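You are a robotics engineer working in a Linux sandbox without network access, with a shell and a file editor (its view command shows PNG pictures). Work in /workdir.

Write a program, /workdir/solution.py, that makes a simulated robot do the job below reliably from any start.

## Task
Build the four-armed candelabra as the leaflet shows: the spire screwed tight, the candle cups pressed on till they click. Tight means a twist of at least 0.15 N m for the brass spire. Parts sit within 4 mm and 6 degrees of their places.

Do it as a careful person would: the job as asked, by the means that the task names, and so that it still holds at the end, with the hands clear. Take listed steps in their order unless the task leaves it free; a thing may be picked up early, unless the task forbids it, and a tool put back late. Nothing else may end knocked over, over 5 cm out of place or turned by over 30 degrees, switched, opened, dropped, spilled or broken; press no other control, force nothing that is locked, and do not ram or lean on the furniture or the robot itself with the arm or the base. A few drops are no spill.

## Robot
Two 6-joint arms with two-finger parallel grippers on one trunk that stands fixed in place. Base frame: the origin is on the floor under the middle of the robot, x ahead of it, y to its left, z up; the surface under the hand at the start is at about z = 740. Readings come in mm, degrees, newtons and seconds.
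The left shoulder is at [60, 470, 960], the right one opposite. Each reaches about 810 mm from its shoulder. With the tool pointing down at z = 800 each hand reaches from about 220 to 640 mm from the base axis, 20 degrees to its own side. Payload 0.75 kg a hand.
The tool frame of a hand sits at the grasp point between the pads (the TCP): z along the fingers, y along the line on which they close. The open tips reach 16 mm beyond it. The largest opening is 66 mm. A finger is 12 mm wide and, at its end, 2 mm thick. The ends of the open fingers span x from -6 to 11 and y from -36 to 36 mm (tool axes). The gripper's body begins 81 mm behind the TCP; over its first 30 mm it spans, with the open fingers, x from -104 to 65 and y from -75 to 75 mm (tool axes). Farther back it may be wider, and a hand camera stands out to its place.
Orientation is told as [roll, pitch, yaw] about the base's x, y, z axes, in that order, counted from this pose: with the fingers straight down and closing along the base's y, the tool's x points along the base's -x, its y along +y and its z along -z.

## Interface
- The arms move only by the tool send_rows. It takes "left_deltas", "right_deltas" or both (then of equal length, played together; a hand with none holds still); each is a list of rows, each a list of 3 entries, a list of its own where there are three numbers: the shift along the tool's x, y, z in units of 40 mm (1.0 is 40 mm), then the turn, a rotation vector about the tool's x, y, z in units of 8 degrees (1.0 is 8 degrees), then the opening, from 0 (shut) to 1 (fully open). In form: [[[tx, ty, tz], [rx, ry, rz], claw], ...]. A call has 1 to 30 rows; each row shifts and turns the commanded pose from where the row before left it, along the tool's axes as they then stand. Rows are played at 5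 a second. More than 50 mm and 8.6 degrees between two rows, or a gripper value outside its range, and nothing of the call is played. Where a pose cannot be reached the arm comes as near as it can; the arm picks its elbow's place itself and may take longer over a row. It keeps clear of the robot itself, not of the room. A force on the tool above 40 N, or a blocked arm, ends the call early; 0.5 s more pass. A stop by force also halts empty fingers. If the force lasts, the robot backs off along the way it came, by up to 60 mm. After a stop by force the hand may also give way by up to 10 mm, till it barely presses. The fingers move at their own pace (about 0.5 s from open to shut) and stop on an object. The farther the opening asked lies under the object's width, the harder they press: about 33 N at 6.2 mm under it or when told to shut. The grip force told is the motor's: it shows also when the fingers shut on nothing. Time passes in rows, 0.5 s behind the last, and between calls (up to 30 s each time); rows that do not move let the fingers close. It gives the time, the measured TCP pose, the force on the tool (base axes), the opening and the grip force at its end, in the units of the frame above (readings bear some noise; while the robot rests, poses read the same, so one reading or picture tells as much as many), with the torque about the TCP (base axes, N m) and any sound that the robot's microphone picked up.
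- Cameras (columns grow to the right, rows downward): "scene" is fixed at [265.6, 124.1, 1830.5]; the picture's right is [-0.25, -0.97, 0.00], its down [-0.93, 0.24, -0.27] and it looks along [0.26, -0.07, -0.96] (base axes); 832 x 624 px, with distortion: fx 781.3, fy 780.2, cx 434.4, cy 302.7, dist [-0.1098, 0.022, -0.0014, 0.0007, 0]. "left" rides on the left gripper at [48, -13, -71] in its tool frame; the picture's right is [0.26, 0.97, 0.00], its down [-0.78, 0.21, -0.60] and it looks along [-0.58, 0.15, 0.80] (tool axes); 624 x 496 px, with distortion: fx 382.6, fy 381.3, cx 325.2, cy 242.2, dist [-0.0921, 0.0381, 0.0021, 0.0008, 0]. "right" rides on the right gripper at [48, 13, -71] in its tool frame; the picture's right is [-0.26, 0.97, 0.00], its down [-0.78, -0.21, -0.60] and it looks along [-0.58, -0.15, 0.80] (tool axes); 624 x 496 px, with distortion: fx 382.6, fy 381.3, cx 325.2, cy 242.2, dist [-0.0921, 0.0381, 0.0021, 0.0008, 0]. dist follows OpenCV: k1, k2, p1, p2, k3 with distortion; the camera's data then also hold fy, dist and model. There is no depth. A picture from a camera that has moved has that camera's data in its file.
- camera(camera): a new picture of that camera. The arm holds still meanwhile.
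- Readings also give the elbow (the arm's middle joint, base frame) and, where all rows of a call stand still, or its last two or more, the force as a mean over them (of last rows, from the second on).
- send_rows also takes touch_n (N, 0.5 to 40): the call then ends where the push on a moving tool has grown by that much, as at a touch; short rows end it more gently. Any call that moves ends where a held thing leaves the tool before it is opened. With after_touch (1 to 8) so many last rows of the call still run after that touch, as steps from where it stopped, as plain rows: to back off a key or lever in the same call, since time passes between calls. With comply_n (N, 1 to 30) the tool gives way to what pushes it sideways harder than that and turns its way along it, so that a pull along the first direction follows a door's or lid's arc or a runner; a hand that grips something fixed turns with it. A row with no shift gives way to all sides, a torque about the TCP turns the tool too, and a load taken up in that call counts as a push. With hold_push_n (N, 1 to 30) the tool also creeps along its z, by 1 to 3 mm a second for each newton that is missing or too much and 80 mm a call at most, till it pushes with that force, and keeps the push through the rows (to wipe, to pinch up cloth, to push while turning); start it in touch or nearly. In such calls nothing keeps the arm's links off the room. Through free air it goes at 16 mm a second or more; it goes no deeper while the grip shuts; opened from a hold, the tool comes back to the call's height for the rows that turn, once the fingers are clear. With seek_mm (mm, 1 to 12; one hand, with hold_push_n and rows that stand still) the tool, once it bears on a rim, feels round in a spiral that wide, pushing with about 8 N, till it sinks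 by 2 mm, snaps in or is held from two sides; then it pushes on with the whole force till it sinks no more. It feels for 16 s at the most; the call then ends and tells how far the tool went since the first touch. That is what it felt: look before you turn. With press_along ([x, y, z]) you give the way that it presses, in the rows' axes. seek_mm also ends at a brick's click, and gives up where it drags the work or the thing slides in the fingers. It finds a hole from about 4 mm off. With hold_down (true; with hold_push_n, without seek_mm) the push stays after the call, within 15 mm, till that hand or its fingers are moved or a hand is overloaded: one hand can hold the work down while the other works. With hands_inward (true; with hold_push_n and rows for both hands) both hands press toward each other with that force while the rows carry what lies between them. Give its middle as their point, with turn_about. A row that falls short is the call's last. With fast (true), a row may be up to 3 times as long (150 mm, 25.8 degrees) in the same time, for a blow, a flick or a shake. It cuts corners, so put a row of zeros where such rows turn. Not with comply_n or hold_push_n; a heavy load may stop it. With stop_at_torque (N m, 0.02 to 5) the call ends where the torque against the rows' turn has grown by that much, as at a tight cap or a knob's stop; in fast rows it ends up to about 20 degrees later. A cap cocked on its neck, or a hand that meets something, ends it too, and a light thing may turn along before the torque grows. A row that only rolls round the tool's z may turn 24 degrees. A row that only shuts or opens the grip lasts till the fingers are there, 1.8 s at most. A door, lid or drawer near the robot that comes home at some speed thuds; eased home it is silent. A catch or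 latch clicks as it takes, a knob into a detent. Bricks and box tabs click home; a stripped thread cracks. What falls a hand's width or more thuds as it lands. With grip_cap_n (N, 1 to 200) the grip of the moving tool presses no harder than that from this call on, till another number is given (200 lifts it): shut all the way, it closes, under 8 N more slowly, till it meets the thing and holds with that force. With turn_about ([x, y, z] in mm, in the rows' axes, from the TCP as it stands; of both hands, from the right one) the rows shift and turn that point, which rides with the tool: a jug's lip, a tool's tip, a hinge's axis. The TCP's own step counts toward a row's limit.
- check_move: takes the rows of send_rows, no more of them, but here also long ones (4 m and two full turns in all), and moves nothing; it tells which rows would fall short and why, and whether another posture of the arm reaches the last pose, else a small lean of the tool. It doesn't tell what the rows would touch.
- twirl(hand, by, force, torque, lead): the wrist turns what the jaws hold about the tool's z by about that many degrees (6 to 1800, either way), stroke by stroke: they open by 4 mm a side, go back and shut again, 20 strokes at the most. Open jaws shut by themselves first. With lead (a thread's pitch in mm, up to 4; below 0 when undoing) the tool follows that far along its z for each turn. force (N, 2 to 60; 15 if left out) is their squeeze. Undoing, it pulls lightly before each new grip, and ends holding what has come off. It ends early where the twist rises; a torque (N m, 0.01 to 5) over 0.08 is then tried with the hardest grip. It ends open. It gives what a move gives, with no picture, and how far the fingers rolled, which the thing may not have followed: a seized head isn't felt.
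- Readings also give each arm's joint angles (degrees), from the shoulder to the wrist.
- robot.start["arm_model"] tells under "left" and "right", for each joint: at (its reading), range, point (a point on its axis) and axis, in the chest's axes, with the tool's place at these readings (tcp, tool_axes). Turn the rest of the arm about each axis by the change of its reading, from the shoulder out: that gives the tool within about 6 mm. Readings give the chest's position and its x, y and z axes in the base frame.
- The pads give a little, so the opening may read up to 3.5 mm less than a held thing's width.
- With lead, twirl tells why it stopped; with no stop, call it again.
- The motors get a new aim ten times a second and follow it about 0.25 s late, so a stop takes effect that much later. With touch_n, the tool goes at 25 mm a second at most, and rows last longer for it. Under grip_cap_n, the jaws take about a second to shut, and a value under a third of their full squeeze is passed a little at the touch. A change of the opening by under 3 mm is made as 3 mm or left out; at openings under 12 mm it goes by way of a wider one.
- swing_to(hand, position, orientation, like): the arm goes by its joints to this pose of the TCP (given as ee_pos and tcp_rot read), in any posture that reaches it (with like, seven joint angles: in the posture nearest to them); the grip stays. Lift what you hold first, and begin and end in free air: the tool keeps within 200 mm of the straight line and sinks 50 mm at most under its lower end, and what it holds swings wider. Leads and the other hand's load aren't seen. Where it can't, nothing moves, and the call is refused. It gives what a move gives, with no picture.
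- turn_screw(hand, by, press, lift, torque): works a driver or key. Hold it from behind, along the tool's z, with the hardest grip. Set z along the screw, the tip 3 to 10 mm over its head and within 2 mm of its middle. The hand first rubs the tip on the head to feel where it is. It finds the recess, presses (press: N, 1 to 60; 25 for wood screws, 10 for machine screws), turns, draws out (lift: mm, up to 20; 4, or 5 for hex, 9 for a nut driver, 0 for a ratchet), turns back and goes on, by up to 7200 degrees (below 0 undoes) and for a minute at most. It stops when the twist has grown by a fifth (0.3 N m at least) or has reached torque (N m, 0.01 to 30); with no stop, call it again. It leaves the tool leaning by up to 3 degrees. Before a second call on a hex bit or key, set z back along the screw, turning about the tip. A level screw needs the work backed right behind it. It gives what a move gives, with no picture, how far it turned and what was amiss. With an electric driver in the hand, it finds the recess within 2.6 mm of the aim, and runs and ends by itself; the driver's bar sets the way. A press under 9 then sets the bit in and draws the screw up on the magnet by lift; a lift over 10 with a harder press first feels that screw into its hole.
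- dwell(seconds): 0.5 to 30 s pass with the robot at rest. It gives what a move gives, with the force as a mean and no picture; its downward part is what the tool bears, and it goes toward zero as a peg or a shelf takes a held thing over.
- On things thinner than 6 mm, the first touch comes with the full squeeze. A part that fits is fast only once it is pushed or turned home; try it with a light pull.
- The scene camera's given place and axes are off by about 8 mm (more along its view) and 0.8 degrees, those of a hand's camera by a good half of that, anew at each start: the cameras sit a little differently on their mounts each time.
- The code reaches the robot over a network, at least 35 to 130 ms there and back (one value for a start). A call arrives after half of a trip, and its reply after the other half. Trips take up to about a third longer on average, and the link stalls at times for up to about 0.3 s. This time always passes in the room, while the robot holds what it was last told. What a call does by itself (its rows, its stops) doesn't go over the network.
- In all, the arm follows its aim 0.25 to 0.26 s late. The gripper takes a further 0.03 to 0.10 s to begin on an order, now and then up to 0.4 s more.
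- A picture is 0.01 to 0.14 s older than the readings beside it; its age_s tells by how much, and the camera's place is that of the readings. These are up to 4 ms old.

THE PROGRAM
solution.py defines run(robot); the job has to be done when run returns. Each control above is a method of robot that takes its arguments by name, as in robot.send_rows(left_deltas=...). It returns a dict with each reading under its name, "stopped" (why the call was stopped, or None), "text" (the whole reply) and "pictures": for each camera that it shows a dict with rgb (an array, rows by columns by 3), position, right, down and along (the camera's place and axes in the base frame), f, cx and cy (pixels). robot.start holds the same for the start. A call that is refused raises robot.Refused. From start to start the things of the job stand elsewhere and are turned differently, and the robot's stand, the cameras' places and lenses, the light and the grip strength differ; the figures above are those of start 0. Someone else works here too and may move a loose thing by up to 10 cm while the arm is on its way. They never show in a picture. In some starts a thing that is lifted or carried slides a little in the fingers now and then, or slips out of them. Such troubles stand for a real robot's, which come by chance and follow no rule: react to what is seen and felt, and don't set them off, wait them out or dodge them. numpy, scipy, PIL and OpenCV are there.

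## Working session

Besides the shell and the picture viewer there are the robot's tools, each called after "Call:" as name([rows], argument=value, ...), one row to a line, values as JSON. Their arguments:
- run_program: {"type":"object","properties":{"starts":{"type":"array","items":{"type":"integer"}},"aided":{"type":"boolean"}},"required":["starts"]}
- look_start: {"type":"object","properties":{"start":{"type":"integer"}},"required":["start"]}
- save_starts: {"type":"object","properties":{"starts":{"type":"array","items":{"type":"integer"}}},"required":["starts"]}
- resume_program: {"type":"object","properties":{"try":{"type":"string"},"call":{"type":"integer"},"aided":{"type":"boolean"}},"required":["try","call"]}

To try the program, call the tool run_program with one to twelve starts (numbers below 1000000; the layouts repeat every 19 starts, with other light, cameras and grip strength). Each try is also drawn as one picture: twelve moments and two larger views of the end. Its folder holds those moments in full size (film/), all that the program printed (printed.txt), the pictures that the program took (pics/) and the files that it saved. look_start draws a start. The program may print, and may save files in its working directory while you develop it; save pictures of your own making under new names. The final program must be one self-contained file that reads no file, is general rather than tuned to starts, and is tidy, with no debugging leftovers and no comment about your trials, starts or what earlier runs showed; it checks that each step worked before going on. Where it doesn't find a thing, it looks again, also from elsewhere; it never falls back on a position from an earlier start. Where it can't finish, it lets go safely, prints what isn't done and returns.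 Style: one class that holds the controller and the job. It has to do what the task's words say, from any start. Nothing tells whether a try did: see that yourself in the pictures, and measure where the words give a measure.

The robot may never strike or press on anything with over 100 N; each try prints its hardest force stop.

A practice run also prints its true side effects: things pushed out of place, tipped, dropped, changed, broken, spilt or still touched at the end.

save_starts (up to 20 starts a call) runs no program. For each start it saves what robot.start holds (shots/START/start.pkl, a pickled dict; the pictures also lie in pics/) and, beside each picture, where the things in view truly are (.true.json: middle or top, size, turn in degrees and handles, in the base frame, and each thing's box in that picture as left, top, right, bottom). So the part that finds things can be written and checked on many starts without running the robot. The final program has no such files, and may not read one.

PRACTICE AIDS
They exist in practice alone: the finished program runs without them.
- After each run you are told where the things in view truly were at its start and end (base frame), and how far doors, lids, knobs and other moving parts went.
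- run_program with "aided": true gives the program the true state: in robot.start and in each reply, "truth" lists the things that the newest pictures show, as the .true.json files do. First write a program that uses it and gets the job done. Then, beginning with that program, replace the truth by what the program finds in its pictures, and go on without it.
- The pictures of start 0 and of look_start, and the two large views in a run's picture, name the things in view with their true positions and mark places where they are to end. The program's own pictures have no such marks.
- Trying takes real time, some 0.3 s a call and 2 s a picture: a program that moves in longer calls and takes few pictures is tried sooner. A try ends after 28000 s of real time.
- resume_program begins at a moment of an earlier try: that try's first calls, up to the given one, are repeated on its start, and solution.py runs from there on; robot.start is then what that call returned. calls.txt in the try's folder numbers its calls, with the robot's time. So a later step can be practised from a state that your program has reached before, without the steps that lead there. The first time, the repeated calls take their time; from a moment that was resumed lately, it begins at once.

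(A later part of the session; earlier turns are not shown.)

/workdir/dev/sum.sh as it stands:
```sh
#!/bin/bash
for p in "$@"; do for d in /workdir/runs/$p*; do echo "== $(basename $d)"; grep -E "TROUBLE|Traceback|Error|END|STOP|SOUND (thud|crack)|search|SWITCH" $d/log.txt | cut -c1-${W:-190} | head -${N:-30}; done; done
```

Call:
run_program(starts=[21,22,23,25,28,29,31,35], aided=true)

```text
start 21: the program ran to its end; ended at 1668 s after 887 calls; force stops 0; side effects: none; picture: runs/033_start21/film.png
truly, at the start (base frame, mm): candelabra foot middle [520.0, -41.0, 845.0], turned -79.0 degrees; baluster stem middle [633.0, 353.0, 785.0], turned -41.0 degrees; four-way hub middle [464.0, 363.0, 771.0], turned 174.0 degrees; copper knop middle [552.0, 150.0, 769.0], turned -176.0 degrees; scroll arm middle [402.0, 159.0, 757.0], turned 98.0 degrees; drip pan middle [454.0, -194.0, 765.0], turned -89.0 degrees; scroll arm middle [628.0, 219.0, 758.0], turned 153.0 degrees; drip pan middle [456.0, -284.0, 765.0], turned -89.0 degrees; scroll arm middle [480.0, 221.0, 794.0], turned -179.0 degrees; drip pan middle [539.0, -193.0, 765.0], turned -89.0 degrees; scroll arm middle [508.0, 92.0, 760.0], turned 113.0 degrees; drip pan middle [541.0, -283.0, 765.0], turned -89.0 degrees; brass spire middle [558.0, 104.0, 762.0], turned 127.0 degrees; candle cup middle [630.0, -39.0, 765.0], turned 122.0 degrees; candle cup middle [641.0, 36.0, 765.0], turned 156.0 degrees; candle cup middle [595.0, -332.0, 765.0], turned 53.0 degrees
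truly, at the end (base frame, mm): candelabra foot middle [331.0, 3.0, 833.0], turned -91.0 degrees; baluster stem middle [332.0, 3.0, 807.0], turned -96.0 degrees; four-way hub middle [331.0, 3.0, 860.0], turned 87.0 degrees; copper knop middle [332.0, 3.0, 897.0], turned 131.0 degrees; scroll arm middle [265.0, 7.0, 875.0], turned 177.0 degrees; drip pan middle [433.0, -2.0, 893.0], turned 169.0 degrees; scroll arm middle [397.0, 0.0, 875.0], turned -3.0 degrees; drip pan middle [230.0, 9.0, 893.0], turned -171.0 degrees; scroll arm middle [328.0, -63.0, 875.0], turned -93.0 degrees; drip pan middle [230.0, -252.0, 745.0], turned 11.0 degrees; scroll arm middle [335.0, 69.0, 875.0], turned 87.0 degrees; drip pan middle [336.0, 105.0, 893.0], turned 28.0 degrees; brass spire middle [331.0, 3.0, 943.0], turned -147.0 degrees; candle cup middle [633.0, -36.0, 765.0], turned 124.0 degrees; candle cup middle [642.0, 36.0, 765.0], turned 175.0 degrees; candle cup middle [598.0, -333.0, 765.0], turned 76.0 degrees

start 22: the program ran to its end; ended at 1761 s after 1079 calls; force stops 0; side effects: cd cup1 is still touched; picture: runs/033_start22/film.png
truly, at the start (base frame, mm): candelabra foot middle [481.0, -72.0, 845.0], turned 119.0 degrees; baluster stem middle [484.0, 359.0, 773.0], turned 86.0 degrees; four-way hub middle [623.0, 227.0, 772.0], turned 99.0 degrees; copper knop middle [549.0, 144.0, 769.0], turned -1.0 degrees; scroll arm middle [466.0, 308.0, 794.0], turned -178.0 degrees; drip pan middle [450.0, -208.0, 765.0], turned -88.0 degrees; scroll arm middle [588.0, 330.0, 760.0], turned 19.0 degrees; drip pan middle [453.0, -298.0, 765.0], turned -88.0 degrees; scroll arm middle [389.0, 224.0, 757.0], turned 98.0 degrees; drip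 pan middle [535.0, -205.0, 765.0], turned -88.0 degrees; scroll arm middle [390.0, 71.0, 755.0], turned -5.0 degrees; drip pan middle [537.0, -295.0, 765.0], turned -88.0 degrees; brass spire middle [536.0, 60.0, 762.0], turned 100.0 degrees; candle cup middle [676.0, -138.0, 752.0], turned 5.0 degrees; candle cup middle [640.0, -56.0, 765.0], turned 175.0 degrees; candle cup middle [626.0, -313.0, 765.0], turned 11.0 degrees
truly, at the end (base frame, mm): candelabra foot middle [321.0, 3.0, 833.0], turned 90.0 degrees; baluster stem middle [321.0, 3.0, 807.0], turned 53.0 degrees; four-way hub middle [321.0, 3.0, 860.0], turned 89.0 degrees; copper knop middle [321.0, 3.0, 897.0], turned -57.0 degrees; scroll arm middle [387.0, 3.0, 875.0], turned -1.0 degrees; drip pan middle [219.0, 5.0, 893.0], turned 153.0 degrees; scroll arm middle [255.0, 4.0, 875.0], turned 179.0 degrees; drip pan middle [320.0, -98.0, 893.0], turned -168.0 degrees; scroll arm middle [389.0, -257.0, 759.0], turned 171.0 degrees; drip pan middle [351.0, -271.0, 759.0], turned 166.0 degrees; scroll arm middle [320.0, -63.0, 876.0], turned -91.0 degrees; drip pan middle [423.0, 2.0, 893.0], turned 21.0 degrees; brass spire middle [321.0, 3.0, 943.0], turned -84.0 degrees; candle cup middle [676.0, -138.0, 752.0], turned 5.0 degrees; candle cup middle [318.0, 112.0, 941.0], turned 65.0 degrees; candle cup middle [346.0, -294.0, 767.0], turned -9.0 degrees

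start 23: the program ran to its end; ended at 1125 s after 661 calls; force stops 1, the hardest at 40 N; side effects: cd arm1 is still touched; picture: runs/033_start23/film.png
truly, at the start (base frame, mm): candelabra foot middle [389.0, 35.0, 842.0], turned 48.0 degrees; baluster stem middle [611.0, 316.0, 785.0], turned -90.0 degrees; four-way hub middle [606.0, 231.0, 772.0], turned -45.0 degrees; copper knop middle [599.0, 139.0, 769.0], turned 81.0 degrees; scroll arm middle [478.0, 429.0, 748.0], turned -24.0 degrees; drip pan middle [451.0, -194.0, 765.0], turned -90.0 degrees; scroll arm middle [483.0, 271.0, 794.0], turned 180.0 degrees; drip pan middle [451.0, -284.0, 765.0], turned -90.0 degrees; scroll arm middle [483.0, 221.0, 794.0], turned 180.0 degrees; drip pan middle [536.0, -194.0, 765.0], turned -90.0 degrees; scroll arm middle [403.0, -129.0, 755.0], turned 34.0 degrees; drip pan middle [536.0, -284.0, 765.0], turned -90.0 degrees; brass spire middle [570.0, 58.0, 762.0], turned -9.0 degrees; candle cup middle [621.0, 23.0, 765.0], turned 9.0 degrees; candle cup middle [561.0, -18.0, 765.0], turned 51.0 degrees; candle cup middle [660.0, -256.0, 759.0], turned 47.0 degrees
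truly, at the end (base frame, mm): candelabra foot middle [334.0, 78.0, 833.0], turned 47.0 degrees; baluster stem middle [334.0, 78.0, 807.0], turned -175.0 degrees; four-way hub middle [334.0, 78.0, 860.0], turned -132.0 degrees; copper knop middle [333.0, 78.0, 897.0], turned 45.0 degrees; scroll arm middle [478.0, 429.0, 748.0], turned -24.0 degrees; drip pan middle [451.0, -194.0, 765.0], turned -90.0 degrees; scroll arm middle [273.0, 123.0, 875.0], turned 136.0 degrees; drip pan middle [451.0, -284.0, 765.0], turned -90.0 degrees; scroll arm middle [383.0, 34.0, 875.0], turned -42.0 degrees; drip pan middle [536.0, -194.0, 765.0], turned -90.0 degrees; scroll arm middle [289.0, 29.0, 875.0], turned -132.0 degrees; drip pan middle [536.0, -284.0, 765.0], turned -90.0 degrees; brass spire middle [334.0, 78.0, 943.0], turned 153.0 degrees; candle cup middle [621.0, 23.0, 765.0], turned 9.0 degrees; candle cup middle [561.0, -18.0, 765.0], turned 51.0 degrees; candle cup middle [660.0, -256.0, 759.0], turned 44.0 degrees

start 25: the program ran to its end; ended at 1184 s after 673 calls; force stops 0; side effects: none; picture: runs/033_start25/film.png
truly, at the start (base frame, mm): candelabra foot middle [424.0, 62.0, 845.0], turned 153.0 degrees; baluster stem middle [515.0, 433.0, 758.0], turned 178.0 degrees; four-way hub middle [606.0, 231.0, 772.0], turned -45.0 degrees; copper knop middle [546.0, -13.0, 769.0], turned 136.0 degrees; scroll arm middle [439.0, 333.0, 760.0], turned 172.0 degrees; drip pan middle [451.0, -194.0, 765.0], turned -90.0 degrees; scroll arm middle [483.0, 271.0, 794.0], turned 180.0 degrees; drip pan middle [451.0, -284.0, 765.0], turned -90.0 degrees; scroll arm middle [454.0, 193.0, 760.0], turned 165.0 degrees; drip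 pan middle [536.0, -194.0, 765.0], turned -90.0 degrees; scroll arm middle [630.0, 330.0, 756.0], turned 93.0 degrees; drip pan middle [536.0, -284.0, 765.0], turned -90.0 degrees; brass spire middle [627.0, 38.0, 763.0], turned 166.0 degrees; candle cup middle [624.0, -26.0, 765.0], turned 53.0 degrees; candle cup middle [616.0, -204.0, 771.0], turned -90.0 degrees; candle cup middle [687.0, -287.0, 753.0], turned -31.0 degrees
truly, at the end (base frame, mm): candelabra foot middle [329.0, 12.0, 833.0], turned 180.0 degrees; baluster stem middle [328.0, 11.0, 807.0], turned 6.0 degrees; four-way hub middle [329.0, 12.0, 860.0], turned -89.0 degrees; copper knop middle [328.0, 12.0, 897.0], turned 173.0 degrees; scroll arm middle [328.0, 78.0, 875.0], turned 91.0 degrees; drip pan middle [452.0, -195.0, 765.0], turned -90.0 degrees; scroll arm middle [329.0, -54.0, 875.0], turned -89.0 degrees; drip pan middle [451.0, -285.0, 765.0], turned -90.0 degrees; scroll arm middle [262.0, 11.0, 875.0], turned -179.0 degrees; drip pan middle [326.0, 114.0, 893.0], turned 13.0 degrees; scroll arm middle [395.0, 13.0, 875.0], turned 1.0 degrees; drip pan middle [524.0, -258.0, 758.0], turned -76.0 degrees; brass spire middle [329.0, 12.0, 943.0], turned 46.0 degrees; candle cup middle [625.0, -27.0, 765.0], turned 53.0 degrees; candle cup middle [615.0, -205.0, 771.0], turned -90.0 degrees; candle cup middle [687.0, -287.0, 753.0], turned -31.0 degrees

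start 28: the program ran to its end; ended at 1434 s after 874 calls; force stops 0; side effects: none; picture: runs/033_start28/film.png
truly, at the start (base frame, mm): candelabra foot middle [455.0, -37.0, 845.0], turned -7.0 degrees; baluster stem middle [593.0, 330.0, 785.0], turned -124.0 degrees; four-way hub middle [606.0, 231.0, 772.0], turned -45.0 degrees; copper knop middle [618.0, 107.0, 769.0], turned -44.0 degrees; scroll arm middle [452.0, 342.0, 757.0], turned -70.0 degrees; drip pan middle [451.0, -194.0, 765.0], turned -90.0 degrees; scroll arm middle [388.0, 248.0, 778.0], turned -8.0 degrees; drip pan middle [451.0, -284.0, 765.0], turned -90.0 degrees; scroll arm middle [446.0, 106.0, 760.0], turned 162.0 degrees; drip pan middle [536.0, -194.0, 765.0], turned -90.0 degrees; scroll arm middle [484.0, 171.0, 794.0], turned 180.0 degrees; drip pan middle [536.0, -284.0, 765.0], turned -90.0 degrees; brass spire middle [591.0, 61.0, 762.0], turned -135.0 degrees; candle cup middle [627.0, -184.0, 765.0], turned -3.0 degrees; candle cup middle [598.0, -75.0, 765.0], turned 59.0 degrees; candle cup middle [646.0, -390.0, 753.0], turned -165.0 degrees
truly, at the end (base frame, mm): candelabra foot middle [322.0, 18.0, 833.0], turned -11.0 degrees; baluster stem middle [322.0, 19.0, 807.0], turned 175.0 degrees; four-way hub middle [321.0, 18.0, 860.0], turned -102.0 degrees; copper knop middle [321.0, 18.0, 897.0], turned -111.0 degrees; scroll arm middle [335.0, 83.0, 875.0], turned 78.0 degrees; drip pan middle [222.0, 40.0, 893.0], turned -102.0 degrees; scroll arm middle [257.0, 32.0, 875.0], turned 168.0 degrees; drip pan middle [301.0, -81.0, 893.0], turned -135.0 degrees; scroll arm middle [386.0, 4.0, 875.0], turned -12.0 degrees; drip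 pan middle [342.0, 118.0, 893.0], turned 6.0 degrees; scroll arm middle [308.0, -46.0, 875.0], turned -102.0 degrees; drip pan middle [421.0, -2.0, 893.0], turned 179.0 degrees; brass spire middle [322.0, 18.0, 943.0], turned -60.0 degrees; candle cup middle [421.0, -3.0, 917.0], turned -78.0 degrees; candle cup middle [343.0, 118.0, 917.0], turned -59.0 degrees; candle cup middle [221.0, 39.0, 917.0], turned -63.0 degrees
The candelabra is built.

start 29: the program ran to its end; ended at 1847 s after 1104 calls; force stops 0; side effects: none; picture: runs/033_start29/film.png
truly, at the start (base frame, mm): candelabra foot middle [388.0, -98.0, 842.0], turned -122.0 degrees; baluster stem middle [328.0, 184.0, 758.0], turned 110.0 degrees; four-way hub middle [606.0, 131.0, 772.0], turned -45.0 degrees; copper knop middle [531.0, 18.0, 769.0], turned -97.0 degrees; scroll arm middle [437.0, 300.0, 748.0], turned -106.0 degrees; drip pan middle [451.0, -294.0, 765.0], turned -90.0 degrees; scroll arm middle [483.0, 171.0, 794.0], turned 180.0 degrees; drip pan middle [451.0, -384.0, 765.0], turned -90.0 degrees; scroll arm middle [583.0, 277.0, 754.0], turned -51.0 degrees; drip pan middle [536.0, -294.0, 765.0], turned -90.0 degrees; scroll arm middle [442.0, 108.0, 760.0], turned -97.0 degrees; drip pan middle [536.0, -384.0, 765.0], turned -90.0 degrees; brass spire middle [599.0, -173.0, 763.0], turned 176.0 degrees; candle cup middle [620.0, 29.0, 764.0], turned 85.0 degrees; candle cup middle [534.0, -67.0, 765.0], turned -120.0 degrees; candle cup middle [393.0, -238.0, 757.0], turned -131.0 degrees
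truly, at the end (base frame, mm): candelabra foot middle [326.0, 0.0, 833.0], turned -101.0 degrees; baluster stem middle [325.0, 0.0, 807.0], turned 81.0 degrees; four-way hub middle [326.0, 0.0, 860.0], turned -100.0 degrees; copper knop middle [326.0, 0.0, 897.0], turned -90.0 degrees; scroll arm middle [337.0, 65.0, 875.0], turned 80.0 degrees; drip pan middle [225.0, 17.0, 893.0], turned -89.0 degrees; scroll arm middle [314.0, -65.0, 875.0], turned -100.0 degrees; drip pan middle [308.0, -99.0, 893.0], turned -156.0 degrees; scroll arm middle [391.0, -11.0, 875.0], turned -10.0 degrees; drip pan middle [343.0, 100.0, 893.0], turned 19.0 degrees; scroll arm middle [260.0, 11.0, 875.0], turned 170.0 degrees; drip pan middle [425.0, -17.0, 893.0], turned -168.0 degrees; brass spire middle [326.0, 0.0, 943.0], turned -57.0 degrees; candle cup middle [225.0, 18.0, 917.0], turned -19.0 degrees; candle cup middle [307.0, -101.0, 917.0], turned -50.0 degrees; candle cup middle [426.0, -18.0, 917.0], turned -25.0 degrees
The candelabra is built.

start 31: the program ran to its end; ended at 2046 s after 1175 calls; force stops 0; side effects: none; picture: runs/033_start31/film.png
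truly, at the start (base frame, mm): candelabra foot middle [436.0, 34.0, 845.0], turned 74.0 degrees; baluster stem middle [423.0, 419.0, 759.0], turned -6.0 degrees; four-way hub middle [606.0, 231.0, 772.0], turned -45.0 degrees; copper knop middle [635.0, 29.0, 769.0], turned -122.0 degrees; scroll arm middle [414.0, 307.0, 757.0], turned -25.0 degrees; drip pan middle [451.0, -194.0, 765.0], turned -90.0 degrees; scroll arm middle [578.0, 342.0, 755.0], turned 76.0 degrees; drip pan middle [451.0, -284.0, 765.0], turned -90.0 degrees; scroll arm middle [483.0, 221.0, 794.0], turned 180.0 degrees; drip pan middle [536.0, -194.0, 765.0], turned -90.0 degrees; scroll arm middle [483.0, 171.0, 794.0], turned 180.0 degrees; drip pan middle [536.0, -284.0, 765.0], turned -90.0 degrees; brass spire middle [580.0, 92.0, 762.0], turned -132.0 degrees; candle cup middle [562.0, 34.0, 765.0], turned -104.0 degrees; candle cup middle [541.0, -126.0, 765.0], turned 82.0 degrees; candle cup middle [611.0, -312.0, 765.0], turned -73.0 degrees
truly, at the end (base frame, mm): candelabra foot middle [325.0, 8.0, 833.0], turned 85.0 degrees; baluster stem middle [325.0, 8.0, 807.0], turned 132.0 degrees; four-way hub middle [326.0, 8.0, 860.0], turned -95.0 degrees; copper knop middle [326.0, 8.0, 897.0], turned 149.0 degrees; scroll arm middle [260.0, 14.0, 875.0], turned 175.0 degrees; drip pan middle [224.0, 17.0, 893.0], turned -104.0 degrees; scroll arm middle [331.0, 74.0, 875.0], turned 85.0 degrees; drip pan middle [317.0, -93.0, 893.0], turned 55.0 degrees; scroll arm middle [392.0, 3.0, 875.0], turned -5.0 degrees; drip pan middle [335.0, 110.0, 893.0], turned -138.0 degrees; scroll arm middle [320.0, -58.0, 875.0], turned -95.0 degrees; drip pan middle [427.0, 1.0, 893.0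], turned -162.0 degrees; brass spire middle [325.0, 8.0, 943.0], turned -128.0 degrees; candle cup middle [334.0, 110.0, 917.0], turned 48.0 degrees; candle cup middle [317.0, -93.0, 917.0], turned -175.0 degrees; candle cup middle [224.0, 17.0, 917.0], turned -174.0 degrees
The candelabra is built.

start 35: the program ran to its end; ended at 1899 s after 1151 calls; force stops 0; side effects: none; picture: runs/033_start35/film.png
truly, at the start (base frame, mm): candelabra foot middle [448.0, -72.0, 845.0], turned 118.0 degrees; baluster stem middle [621.0, 238.0, 785.0], turned -91.0 degrees; four-way hub middle [614.0, 153.0, 772.0], turned -46.0 degrees; copper knop middle [601.0, -98.0, 769.0], turned 86.0 degrees; scroll arm middle [503.0, 309.0, 754.0], turned -37.0 degrees; drip pan middle [449.0, -268.0, 765.0], turned -91.0 degrees; scroll arm middle [468.0, 259.0, 758.0], turned -112.0 degrees; drip pan middle [446.0, -358.0, 765.0], turned -91.0 degrees; scroll arm middle [441.0, 93.0, 761.0], turned 167.0 degrees; drip pan middle [533.0, -270.0, 765.0], turned -91.0 degrees; scroll arm middle [460.0, 58.0, 760.0], turned 3.0 degrees; drip pan middle [531.0, -360.0, 765.0], turned -91.0 degrees; brass spire middle [640.0, -212.0, 763.0], turned -7.0 degrees; candle cup middle [622.0, -154.0, 765.0], turned 85.0 degrees; candle cup middle [613.0, -282.0, 771.0], turned -91.0 degrees; candle cup middle [430.0, -412.0, 765.0], turned 139.0 degrees
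truly, at the end (base frame, mm): candelabra foot middle [331.0, 12.0, 833.0], turned 91.0 degrees; baluster stem middle [331.0, 11.0, 807.0], turned -128.0 degrees; four-way hub middle [330.0, 12.0, 860.0], turned -89.0 degrees; copper knop middle [330.0, 12.0, 897.0], turned -148.0 degrees; scroll arm middle [330.0, 78.0, 875.0], turned 91.0 degrees; drip pan middle [229.0, 10.0, 893.0], turned -132.0 degrees; scroll arm middle [331.0, -55.0, 875.0], turned -89.0 degrees; drip pan middle [332.0, -90.0, 893.0], turned 178.0 degrees; scroll arm middle [264.0, 11.0, 875.0], turned -179.0 degrees; drip pan middle [330.0, 113.0, 893.0], turned 26.0 degrees; scroll arm middle [397.0, 12.0, 875.0], turned 1.0 degrees; drip pan middle [432.0, 13.0, 893.0], turned 27.0 degrees; brass spire middle [331.0, 12.0, 943.0], turned 33.0 degrees; candle cup middle [432.0, 13.0, 917.0], turned 1.0 degrees; candle cup middle [329.0, 113.0, 917.0], turned 6.0 degrees; candle cup middle [229.0, 10.0, 917.0], turned -31.0 degrees
The candelabra is built.
```

```bash
cd /workdir && W=150 bash dev/sum.sh 033
```

```text
== 033_start21
[45] search 19 (0.7,) 21s knop[547 153 750] foot[516 -39 748] arm[508  56 758] arm[651 195 753] pan[ 538 -282  756] pan[ 453 -283  757] cup[ 363 -140 
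[95]   held stem gap 34.7 moved 4.1 sup 0.36/54 max 0.51 SWITCH 0.51/48 [ 0.6 -0.5 -1.8][ 0.8  4.7 -1.2]
[106] TROUBLE the hub is not where it was | advance fetch take take refit refit lose
[123] search 7 (0.75,) 1s hub[465 430 738] missing {}
[237]   held spire gap 22.4 moved 3.7 sup 0.28/104 max 0.36 SWITCH 0.36/103 [ 0.3  0.  -2.2][-0.2 -3.3  1.4]
[327]    STOP send_rows stopped in row 3 (left hand): the torque grew by the amount asked; the commanded pose is now the measured one
[590]   held arm gap 12.9 moved 13.6 sup 0.21/72 max 0.26 SWITCH 0.26/76 [ 1.1  1.4 -2.3][-0.4  9.6 -3.9]
[630]    STOP send_rows stopped in row 10 (right hand): the held thing left the tool; the commanded pose is now the measured one
[630]    SOUND thud
[630] TROUBLE the pan has slipped out | advance deliver install put_on travel go moved lose
[648] search 7 (0.75,) 3s pan[446 -66 759] missing {}
[760] TROUBLE the pan has been pushed to a better place | advance fetch free_up shove shove lose
[796] search 15 (0.7,) 6s pan[ 432 -118  759] missing {}
[805]   held pan gap 44.0 moved 9.3 sup 0.39/141 max 0.50 SWITCH 0.50/149 [-6.1  1.8 -3.2][13.8 -3.4 -0.5]
[810]   held pan gap 44.0 moved 3.8 sup 0.46/136 max 0.60 SWITCH 0.60/138 [ 0.3  0.8 -1.1][ 9.3  2.6 -6.9]
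[812]    STOP send_rows stopped in row 6 (right hand): the held thing left the tool; the commanded pose is now the measured one
[812] TROUBLE the pan has slipped out | advance deliver put_aside set_down set_down moved lose
[831] search 7 (0.75,) 1s pan[ 258 -181  746] missing {}
[843] TROUBLE the pan has been pushed to a better place | advance fetch free_up shove shove lose
[878] search 15 (0.7,) 7s pan[ 233 -249  748] missing {}
[887]    STOP send_rows stopped in row 3 (right hand): the held thing left the tool; the commanded pose is now the measured one
[887] TROUBLE the pan has slipped out | advance fetch free_up lift moved lose
[887] END built 12 faults [] t=3228 cpu=226
== 033_start22
[45] search 19 (0.7,) 20s knop[552 142 753] foot[481 -74 752] cup[624 -65 762] cup[ 670 -124  750] spire[564  47 766] arm[553 326 761] hub[626 224 752
[70] TROUBLE the arm has shifted in the fingers | advance put_aside set_down set_down put_on enter enter sight sight check_slip
[356]    STOP send_rows stopped in row 4 (left hand): the torque grew by the amount asked; the commanded pose is now the measured one
[633] TROUBLE the arm does not go on | advance deliver set_down set_down put_on
[891] TROUBLE the cup does not go on | advance deliver install put_on
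[966] TROUBLE the cup does not go on | advance deliver install put_on
[1027] TROUBLE the cup does not go on | advance deliver install put_on
[1079] TROUBLE the cup does not go on | advance deliver install put_on
[1079] END built 13 faults [] t=3512 cpu=226
== 033_start23
[45] search 19 (0.7,) 21s knop[598 137 747] foot[403  35 748] cup[ 642 -273  756] hub[605 229 747] stem[611 314 748] arm[440 434 744] pan[ 530 -286  7
[309]    STOP send_rows stopped in row 4 (left hand): the torque grew by the amount asked; the commanded pose is now the measured one
[564] TROUBLE the arm has shifted in the fingers | advance deliver install put_on enter enter sight sight check_slip
[570] TROUBLE the arm has shifted in the fingers | advance deliver install put_on enter enter sight sight check_slip
[575] TROUBLE the arm has shifted in the fingers | advance deliver set_down set_down put_on enter enter sight sight check_slip
[655] TROUBLE the arm has shifted in the fingers | advance deliver install put_on enter enter sight sight check_slip
[660] TROUBLE the arm has shifted in the fingers | advance deliver install put_on enter enter sight sight check_slip
[661]    STOP send_rows stopped in row 8 (left hand): the force on the tool passed its limit at 40 N (the readings are from after the stop); the comma
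[661] TROUBLE the left arm was stopped: stopped in row 8 (left hand): the force on the tool passed its limit at 40 N (the readings are from after the 
[661] END built 7 faults [] t=2421 cpu=132
== 033_start25
[45] search 19 (0.7,) 20s knop[546 -14 753] foot[425  62 753] cup[ 617 -205  752] pan[ 535 -285  760] pan[ 535 -195  760] pan[ 450 -285  759] arm[622 
[179] TROUBLE the spire has been pushed to a better place | advance fetch free_up shove shove lose
[213] search 15 (0.7,) 6s spire[618  -4 765] missing {}
[222]   held spire gap 22.7 moved 7.5 sup 0.25/104 max 0.34 SWITCH 0.34/105 [ 3.7 -0.5 -5.9][-1.9  1.5 -0.7]
[332]    STOP send_rows stopped in row 4 (left hand): the torque grew by the amount asked; the commanded pose is now the measured one
[507] TROUBLE the arm has shifted in the fingers | advance deliver set_down set_down put_on enter enter sight sight check_slip
[553]   held arm gap 13.0 moved 23.6 sup 0.17/111 max 0.23 SWITCH 0.23/114 [-1.5 -0.   5. ][-3.2 15.2 -1.8]
[568]   held arm gap 13.0 moved 21.1 sup 0.11/88 max 0.21 SWITCH 0.17/101 [ 4.5 -0.5  3.8][-4.  17.1 -0.1]
[569] TROUBLE the arm has shifted in the fingers | advance deliver install put_on enter enter sight sight check_slip
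[574]   held arm gap 13.0 moved 28.1 sup 0.19/162 max 0.30 SWITCH 0.30/167 [-1.3 -0.3 -4.3][  5.1 -21.5   2.4]
[575] TROUBLE the arm has shifted in the fingers | advance deliver install put_on enter enter sight sight check_slip
[646] TROUBLE the pan was missed by the fingers | advance fetch take take close_on close_on lose
[664] search 7 (0.75,) 1s pan[ 529 -259  753] missing {}
[673]    STOP send_rows stopped in row 8 (right hand): the held thing left the tool; the commanded pose is now the measured one
[673] TROUBLE the pan has slipped out | advance fetch lift moved lose
[673] END built 10 faults [] t=2345 cpu=135
== 033_start28
[45] search 19 (0.7,) 22s knop[611 105 748] foot[446 -38 749] stem[586 330 748] hub[598 230 748] arm[443 381 750] spire[611  53 761] pan[ 526 -286  75
[303]    STOP send_rows stopped in row 26 (left hand): the torque grew by the amount asked; the commanded pose is now the measured one
[543]   held arm gap 14.7 moved 3.5 sup 0.32/41 max 0.40 SWITCH 0.40/67 [ 1.7  0.  -2.5][0.5 2.3 3.1]
[874] END built 17 faults [] t=3435 cpu=168
== 033_start29
[45] search 19 (0.7,) 22s foot[401 -99 750] knop[529  18 752] spire[ 605 -146  764] pan[ 533 -295  759] pan[ 533 -385  759] pan[ 448 -295  759] arm[56
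[330]    STOP send_rows stopped in row 30 (right hand): the torque grew by the amount asked; the commanded pose is now the measured one
[454]   held arm gap 14.5 moved 3.6 sup 0.25/112 max 0.31 SWITCH 0.31/112 [ 1.8 -0.8 -2.4][ 1.4 -1.4  1.5]
[500] TROUBLE the arm has shifted in the fingers | advance deliver install put_on enter enter sight sight check_slip
[600] TROUBLE the arm has shifted in the fingers | advance deliver install put_on enter enter sight sight check_slip
[1104] END built 17 faults [] t=3620 cpu=219
== 033_start31
[45] search 19 (0.7,) 24s knop[632  29 751] foot[434  33 751] pan[ 534 -194  758] pan[ 534 -284  758] arm[382 330 752] pan[ 449 -284  758] arm[554 308
[62] search 26 (0.62,) 12s missing {'cup': 1}
[78] search 33 (0.55,) 13s missing {'cup': 1}
[94] search 40 () 15s missing {'cup': 1}
[364]    STOP send_rows stopped in row 4 (left hand): the torque grew by the amount asked; the commanded pose is now the measured one
[415]    STOP send_rows stopped in row 3 (left hand): the torque grew by the amount asked; the commanded pose is now the measured one
[748]    STOP send_rows stopped in row 5 (left hand): the held thing left the tool; the commanded pose is now the measured one
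[748] TROUBLE the arm has slipped out | advance fetch lift moved lose
[765] search 7 (0.75,) 7s missing {'arm': 1, 'cup': 1}
[799] search 15 (0.7,) 11s arm[518 219 785] cup[ 722 -347  746] missing {}
[809]   held arm gap 16.5 moved 16.2 sup 0.18/128 max 0.26 SWITCH 0.26/132 [5.  0.8 5.7][-5.5 -6.3  0.2]
[812]   held arm gap 16.5 moved 17.7 sup 0.14/303 max 0.31 SWITCH 0.31/304 [3.4 1.2 9. ][-4.4 -5.6  0.7]
[924]   held pan gap 45.1 moved 1.8 sup 0.29/257 max 0.41 SWITCH 0.41/266 [-0.3 -0.2  0.7][-0.2 -2.6 -2.8]
[945]   held pan gap 42.1 moved 7.1 sup 0.31/141 max 0.44 SWITCH 0.44/144 [-0.3  0.3 -4.6][-5.8  0.3 -3.8]
[947]   held pan gap 42.1 moved 6.9 sup 0.23/265 max 0.34 SWITCH 0.34/269 [ 0.4 -0.1 -4.4][-5.3  0.6 -4.9]
[1016]    STOP send_rows stopped in row 6 (right hand): the held thing left the tool; the commanded pose is now the measured one
[1016] TROUBLE the cup has slipped out | advance deliver install put_on travel go moved lose
[1034] search 7 (0.75,) 1s cup[ 532 -227  759] missing {}
[1121]    STOP send_rows stopped in row 5 (right hand): the held thing left the tool; the commanded pose is now the measured one
[1121] TROUBLE the cup has slipped out | advance deliver install put_on travel go moved lose
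[1139] search 7 (0.75,) 1s cup[ 550 -157  759] missing {}
[1175] END built 17 faults [] t=3782 cpu=286
== 033_start35
[45] search 19 (0.7,) 20s knop[603 -95 757] foot[450 -70 755] cup[ 616 -280  757] pan[ 536 -268  764] arm[481 342 751] pan[ 534 -358  764] pan[ 450 -2
[144] TROUBLE the hub is not where it was | advance fetch take take refit refit lose
[161] search 7 (0.75,) 2s hub[600 130 755] missing {}
[373]    STOP send_rows stopped in row 7 (left hand): the torque grew by the amount asked; the commanded pose is now the measured one
[890]   held cup gap 25.7 moved 12.0 sup 0.08/260 max 0.36 SWITCH 0.36/256 [-5.6  0.1 -4.8][ -2.1 -11.2   0. ]
[891] TROUBLE the cup has shifted in the fingers | advance deliver install put_on enter enter sight sight check_slip
[979] TROUBLE the cup does not go on | advance deliver install put_on
[1039]   held cup gap 25.4 moved 2.8 sup 0.29/207 max 0.37 SWITCH 0.37/264 [ 1.  -0.4 -0.4][ 3.5  3.2 -0. ]
[1094] TROUBLE the cup has shifted in the fingers | advance deliver install put_on enter enter sight sight check_slip
[1151] END built 17 faults [] t=4141 cpu=244
```

```bash
cd /workdir && ls && wc -l src/*.py && cat dev/harness.py && cat dev/sum.sh
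```

```text
__pycache__
dev
pics
runs
shots
solution.py
src
start0
surv
view
   158 src/a_kin.py
   110 src/b_cam.py
    96 src/c_shape.py
    39 src/c_sparts.py
   212 src/d_fit.py
   227 src/e_find.py
   195 src/f_room.py
   249 src/m_ctl.py
   259 src/n_plan.py
   665 src/o_job.py
     4 src/z_run.py
  2214 total


import pickle, time, os, traceback, glob
np.set_printoptions(precision=1, suppress=True, linewidth=200)
cv2.setNumThreads(1)
LOG=open('log.txt','a',buffering=1)
def log(*a): print(*a,file=LOG)
FITS=[]
_fit=fit
def fit(beliefs,*a,**k):
    before=[b.pose for b in beliefs]; r=_fit(beliefs,*a,**k); FITS.append((beliefs,before)); del FITS[:-12]; return r
def _overlay(v,items,centre,radius,size=330):
    c,d=project(v,centre[None]); r=min(radius*v.lens[0,0]/max(d[0],30),330); s=size/2/r; M=np.array([[s,0,size/2-s*c[0,0]],[0,s,size/2-s*c[0,1]]])
    im=cv2.warpAffine(np.ascontiguousarray(v.rgb[...,::-1]),M,(size,size),flags=cv2.INTER_CUBIC)
    for (sh,T),col in zip(items,((0,0,255),(255,255,0),(0,255,0))):
        P,A,O=outline(sh,carry(invert(T),v.pose[None,:3,3])[0],int(150*max(1,sh.reach/radius)**1.5)); P=carry(T,P)
        if len(P):
            for p in project(v,P[in_sight(v,P)])[0]@M[:,:2].T+M[:,2]: cv2.circle(im,(int(p[0]*16),int(p[1]*16)),14,col,-1,cv2.LINE_AA,4)
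    return im
def sd(a,b): d=step_between(a,b); return f'{d[:3]}{np.degrees(d[3:])}'
def tilt(T): return round(float(np.degrees(np.arccos(-T[2,2]))))
class Dev(CandelabraBuilder):
    def __init__(self, robot):
        for h in HANDS: robot.start['pictures'].setdefault(h,dict(along=[0,0,1.],right=[1.,0,0],position=[0,0,0]))
        self.all_views=[]; self.calls=[]; self.t0=time.time(); self.ncall=0; self.nfig=0; super().__init__(robot); os.makedirs('fig',exist_ok=True)
    def say(self,*a): log(f'[{self.ncall}]',*a)
    def fig(self,label,views,items,centre,radius):
        if not views: return
        im=np.hstack([_overlay(v,items,centre,radius) for v in views[-3:]]); self.nfig+=1
        cv2.putText(im,f'{self.ncall} {label}',(4,16),0,.55,(255,255,255),2); cv2.imwrite(f'fig/{self.ncall:04d}_{self.nfig:03d}_{label}.jpg',im)
    def call(self, control, **a):
        self.ncall+=1; r=super().call(control, **a)
        self.calls.append((self.ncall,control,{k:v for k,v in a.items() if 'deltas' not in k},{k:v for k,v in r.items() if k not in('pictures','truth')},{h:(x.q,x.command) for h,x in self.arms.items()}))
        if r['stopped']: self.say('   STOP',control,r['stopped'])
        for k in r:
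            if 'sound' in k or 'hear' in k: self.say('   SOUND',r[k])
        return r
    def snap(self, camera):
        self.ncall+=1; v=super().snap(camera); v.ncall=self.ncall; w=copy(v); w.rgb=w.blocks=None; w.maps=[]; self.all_views.append(w); return v
    def calibrate(self,views):
        r=super().calibrate(views); self.say('calib',r.sightings,'jitter',np.sqrt((r.jitter[:,:3]**2).mean()).round(2)); return r
    def refit(self,part,views):
        before=part.pose; merits=[]; global judge; j=judge
        def spy(*a,**k): r=j(*a,**k); merits.append(round(float(r.merit),2)); return r
        judge=spy
        try: return super().refit(part,views)
        finally:
            judge=j; sh=SHAPES[part.kind]; self.say('  refit',part.kind,merits,sd(before@shift(*sh.middle),part.pose@shift(*sh.middle)),f'low {over_floor(self.tray,carry(part.pose,sh.cloud[:,:3])).min():.1f}')
            self.keep(part.kind,part.pose,views,'refit'); self.fig('refit_'+part.kind,views,[(sh,part.pose)],carry(part.pose,sh.middle[None])[0],sh.reach*1.3)
    def take(self,part,move,plan):
        self.say('take',part.kind,part.pose[:3,3].round(),move.hand,'tilt',tilt(move.start@move.grasp),tilt(move.end@move.grasp),f'w {move.width:.1f} score {move.score:.1f}','seat' if move.goal is not None else 'rest',f't={time.time()-self.t0:.0f}')
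        h=super().take(part,move,plan); self.say(f'  gripped {self.gap(h):.1f}'); return h
    def regard(self,h,views):
        a=self.arms[h]; g=a.grip; global fit; f=fit; sup=[]
        def spy(*x,**k): r=f(*x,**k); sup.append(r); return r
        fit=spy
        try: r=super().regard(h,views)
        finally: fit=f
        b=[s for s in sup if s.pose is a.held.pose][0]; P=shift(PAD_MIDDLE,0,8)
        self.say(f'  held {a.held.kind} gap {self.gap(h):.1f} moved {r:.1f} sup {sup[0].support:.2f}/{sup[0].count} max {max(s.support for s in sup):.2f}','' if b is sup[0] else f'SWITCH {b.support:.2f}/{b.count}',sd(P,a.grip@invert(g)@P))
        if len(views)==1 or r>4: self.fig('held_'+a.held.kind,b.views,[(b.shape,b.pose)],carry(b.pose,b.shape.middle[None])[0],b.shape.reach*1.3)
        return r
    def push(self,h,tool,F):
        r=super().push(h,tool,F); self.say(f'   push {norm(F):.0f}',(self.tool(h)-tool)[:3,3],self.reply.get(h+'_mean force'),self.gap(h)); return r
    def anchor(self,h):
        q,n=self.arms[h].q,self.ncall; super().anchor(h)
        if n!=self.ncall:
            d=step_between(forward(h,q),forward(h,self.arms[h].q))
            if norm(d[:3])>4: self.say('   anchor',h,d[:3],np.degrees(self.arms[h].q-q))
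    def shove(self,part,h,tool,slide):
        self.say('SHOVE',part.kind,part.pose[:3,3].round(),h,slide,tilt(tool)); return super().shove(part,h,tool,slide)
    def enter(self,h,goal,slide,hosts):
        g,ok=super().enter(h,goal,slide,hosts); self.say('  ENTERED' if ok else '  NOT ENTERED'); return g,ok
    def withdraw(self,h,goal,height):
        self.say('  WITHDRAW',height); return super().withdraw(h,goal,height)
    def drive_home(self,h,goal,slide):
        r=super().drive_home(h,goal,slide); self.say('  HOME' if r else '  NOT HOME',self.height_over(h,goal)); return r
    def close_on(self,h,part):
        if part is self.pending: self.say('RETAKE',part.kind)
        return super().close_on(h,part)
    def take_stock(self):
        self.say('STOCK',self.doubt); return super().take_stock()
    def search_seats(self,views):
        p=self.pending; super().search_seats(views)
        if self.pending is not p: self.say('FOUND ON SEAT',self.pending.kind,sd(self.built[0].pose@self.pending.seat,self.pending.pose))
    def search(self,views,*a):
        before=[(p,p.sure) for p in self.parts]; t=time.process_time(); r=super().search(views,*a)
        new=[p for p in self.parts if p.sure and not any(p is q and s for q,s in before)]
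        self.say('search',len(views),a[:1],f'{time.process_time()-t:.0f}s',*[f'{p.kind}{p.pose[:3,3].round().astype(int)}' for p in new],'missing',{k:c for k,c in self.missing().items() if c})
        if len(new)<6:
            for p in new: sh=SHAPES[p.kind]; self.fig('found_'+p.kind,best_views(views,sh,p.pose,3),[(sh,p.pose)],carry(p.pose,sh.middle[None])[0],sh.reach*1.6)
        return r
    def attempt(self,step,*a):
        try: step(*a)
        except (Trouble,ValueError,self.robot.Refused) as t:
            self.troubles+=1; self.say('TROUBLE',t,'|',' '.join(f.name for f in traceback.extract_tb(t.__traceback__)[1:]))
            if not isinstance(t,Trouble): log(traceback.format_exc())
        if self.site is not None: self.save()
        if self.stop_when(self): raise SystemExit
    troubles=0
    stop_when=staticmethod(lambda b:False)
    def stand_foot(self):
        try: super().stand_foot()
        finally:
            f=[p for p in self.parts if p.kind=='foot'][0]; self.say('foot',sd(nearest_like('foot',self.site,f.pose),f.pose),len(self.built),*[f'sup {x[0][0].support:.2f} {sd(np.eye(4),x[0][0].motion)}' for x in FITS[-1:]])
    def let_go(self,h):
        self.say(f'  let go gap {self.gap(h):.1f}'); super().let_go(h)
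    def follow_work(self,views,parts,others=()):
        try: return super().follow_work(views,parts,others)
        finally:
            a,c=FITS[-2][0][0],FITS[-1][0][0]; b=self.work=c if c.support>1.1*a.support else a
            self.say(f'  work sup {a.support:.2f} {c.support:.2f} n {b.count}','PUSHED'*(b is c),sd(np.eye(4),b.motion),'slack',*[(a.pose-v.pose)[:3,3] for a,v in zip(b.views[1:],views[1:])])
    def sight(self,hand,goal,slide,hosts):
        g=super().sight(hand,goal,slide,hosts); s,h=FITS[-1][0]; a=self.arms[hand]
        self.say(f'  sight seat {s.support:.2f}/{s.count}',sd(np.eye(4),s.motion),f'held {h.support:.2f}/{h.count}',sd(np.eye(4),h.motion),'at',self.height_over(hand,g)-[0,0,slide])
        self.keep(a.held.kind,h.pose,s.views,'sight'); self.fig('sight_'+a.held.kind,s.views,[(s.shape,s.pose),(h.shape,h.pose)],s.pivot[:3,3]+[0,0,6],40); return g
    def slide_on(self,hand,goal,slide):
        self.trace=(hand,goal); self.steps=[self.height_over(hand,goal)]
        try: return super().slide_on(hand,goal,slide)
        finally: self.trace=None; self.say('  slide',slide,*self.steps)
    trace=None
    def glide(self,hand,*a,**k):
        r=super().glide(hand,*a,**k)
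        if self.trace and self.arms[hand].held: self.steps.append(self.height_over(*self.trace))
        return r
    def measure_seat(self,part,views):
        r=super().measure_seat(part,views); w=self.work; s=max([f[0][0] for f in FITS[-3:]],key=lambda b:b.support); self.say('  SEATED',part.kind,f'{r:.1f} sup {s.support:.2f}/{s.count} fill {filled(s.shape,s.pose,s.views,cover_of(self.built[:-1]),PAINT[part.kind]):.2f}',sd(nearest_like(part.kind,self.built[0].pose@part.seat,part.pose),part.pose))
        self.keep(part.kind,s.pose,s.views,'seated'); self.fig('seated_'+part.kind,s.views,[(w.shape,w.pose),(s.shape,s.pose)],carry(s.pose,s.shape.middle[None])[0],max(45,s.shape.reach*1.3)); return r
    def set_down(self,hand,pose):
        self.say('  set down',pose[:3,3].round(),tilt(pose@invert(self.arms[hand].grip))); return super().set_down(hand,pose)
    KEEP=('arms','scene_errors','casts','sample_views','tray','leaflet','rack','site','parts','built','ncall','doubt','pending','patience','faults')
    def save(self):
        small={}
        for c,v in self.sample_views.items(): w=small[c]=copy(v); w.maps=[]; w.blocks=None; w.rgb=np.broadcast_to(np.uint8(0),v.rgb.shape).copy()[:,:,:0]
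        pickle.dump({k:getattr(self,k) for k in self.KEEP}|dict(sample_views=small),open(f'state_{self.ncall}.pkl','wb'))
    def restore(self,run,call):
        self.__dict__.update(pickle.load(open(glob.glob(f'/workdir/runs/{run}*/state_{call}.pkl')[0],'rb'))); self.furniture=furniture(self.tray,self.leaflet)
        for a in self.arms.values(): a.load=getattr(a,'load',0.0)
        for p in self.parts: p.pose=facing(p.pose[:3,2],p.pose[:3,0],p.pose[:3,3])
        self.call('dwell',seconds=.5)
    def note(self,*a): self.say('   ',*[np.round(x,2) if isinstance(x,(list,float)) else [l for l in x.split('\n') if not l.startswith(('left_','right_','chest','time','right joints','left joints'))] if isinstance(x,str) else x for x in a])
    sets=None
    def keep(self,kind,pose,views,tag):
        if self.sets is not None:
            vs=[copy(v) for v in views]
            for v in vs: v.maps=[]
            self.sets.append((kind,pose,vs,tag,self.ncall,[(p.kind,p.pose) for p in self.standing()]))
    def truth(self,name):
        t=self.robot.camera(camera='scene').get('truth') or []; self.ncall+=1
        return [(np.round(x['centre'],1).tolist(),x.get('yaw'),x.get('tilt')) for x in t if name in x['name']]
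    def dump(self, name='log.pkl'):
        if self.sets: pickle.dump(self.sets,open('sets.pkl','wb'))
        pickle.dump(dict(views=self.all_views,calls=self.calls,arms=self.arms,scene=self.scene_errors,casts=self.casts),open(name,'wb'))

def drive(robot,prepare=None,stop=None,sets=False):
    b=Dev(robot)
    if sets: b.sets=[]
    if stop: b.stop_when=stop
    try:
        if prepare: prepare(b)
        b.build()
    except SystemExit: pass
    except Exception: log(traceback.format_exc())
    finally: b.say(f'END built {len(b.built)} faults {b.faults} t={time.time()-b.t0:.0f} cpu={time.process_time():.0f}'); b.dump()
#!/bin/bash
for p in "$@"; do for d in /workdir/runs/$p*; do echo "== $(basename $d)"; grep -E "TROUBLE|Traceback|Error|END|STOP|SOUND (thud|crack)|search|SWITCH" $d/log.txt | cut -c1-${W:-190} | head -${N:-30}; done; done
```

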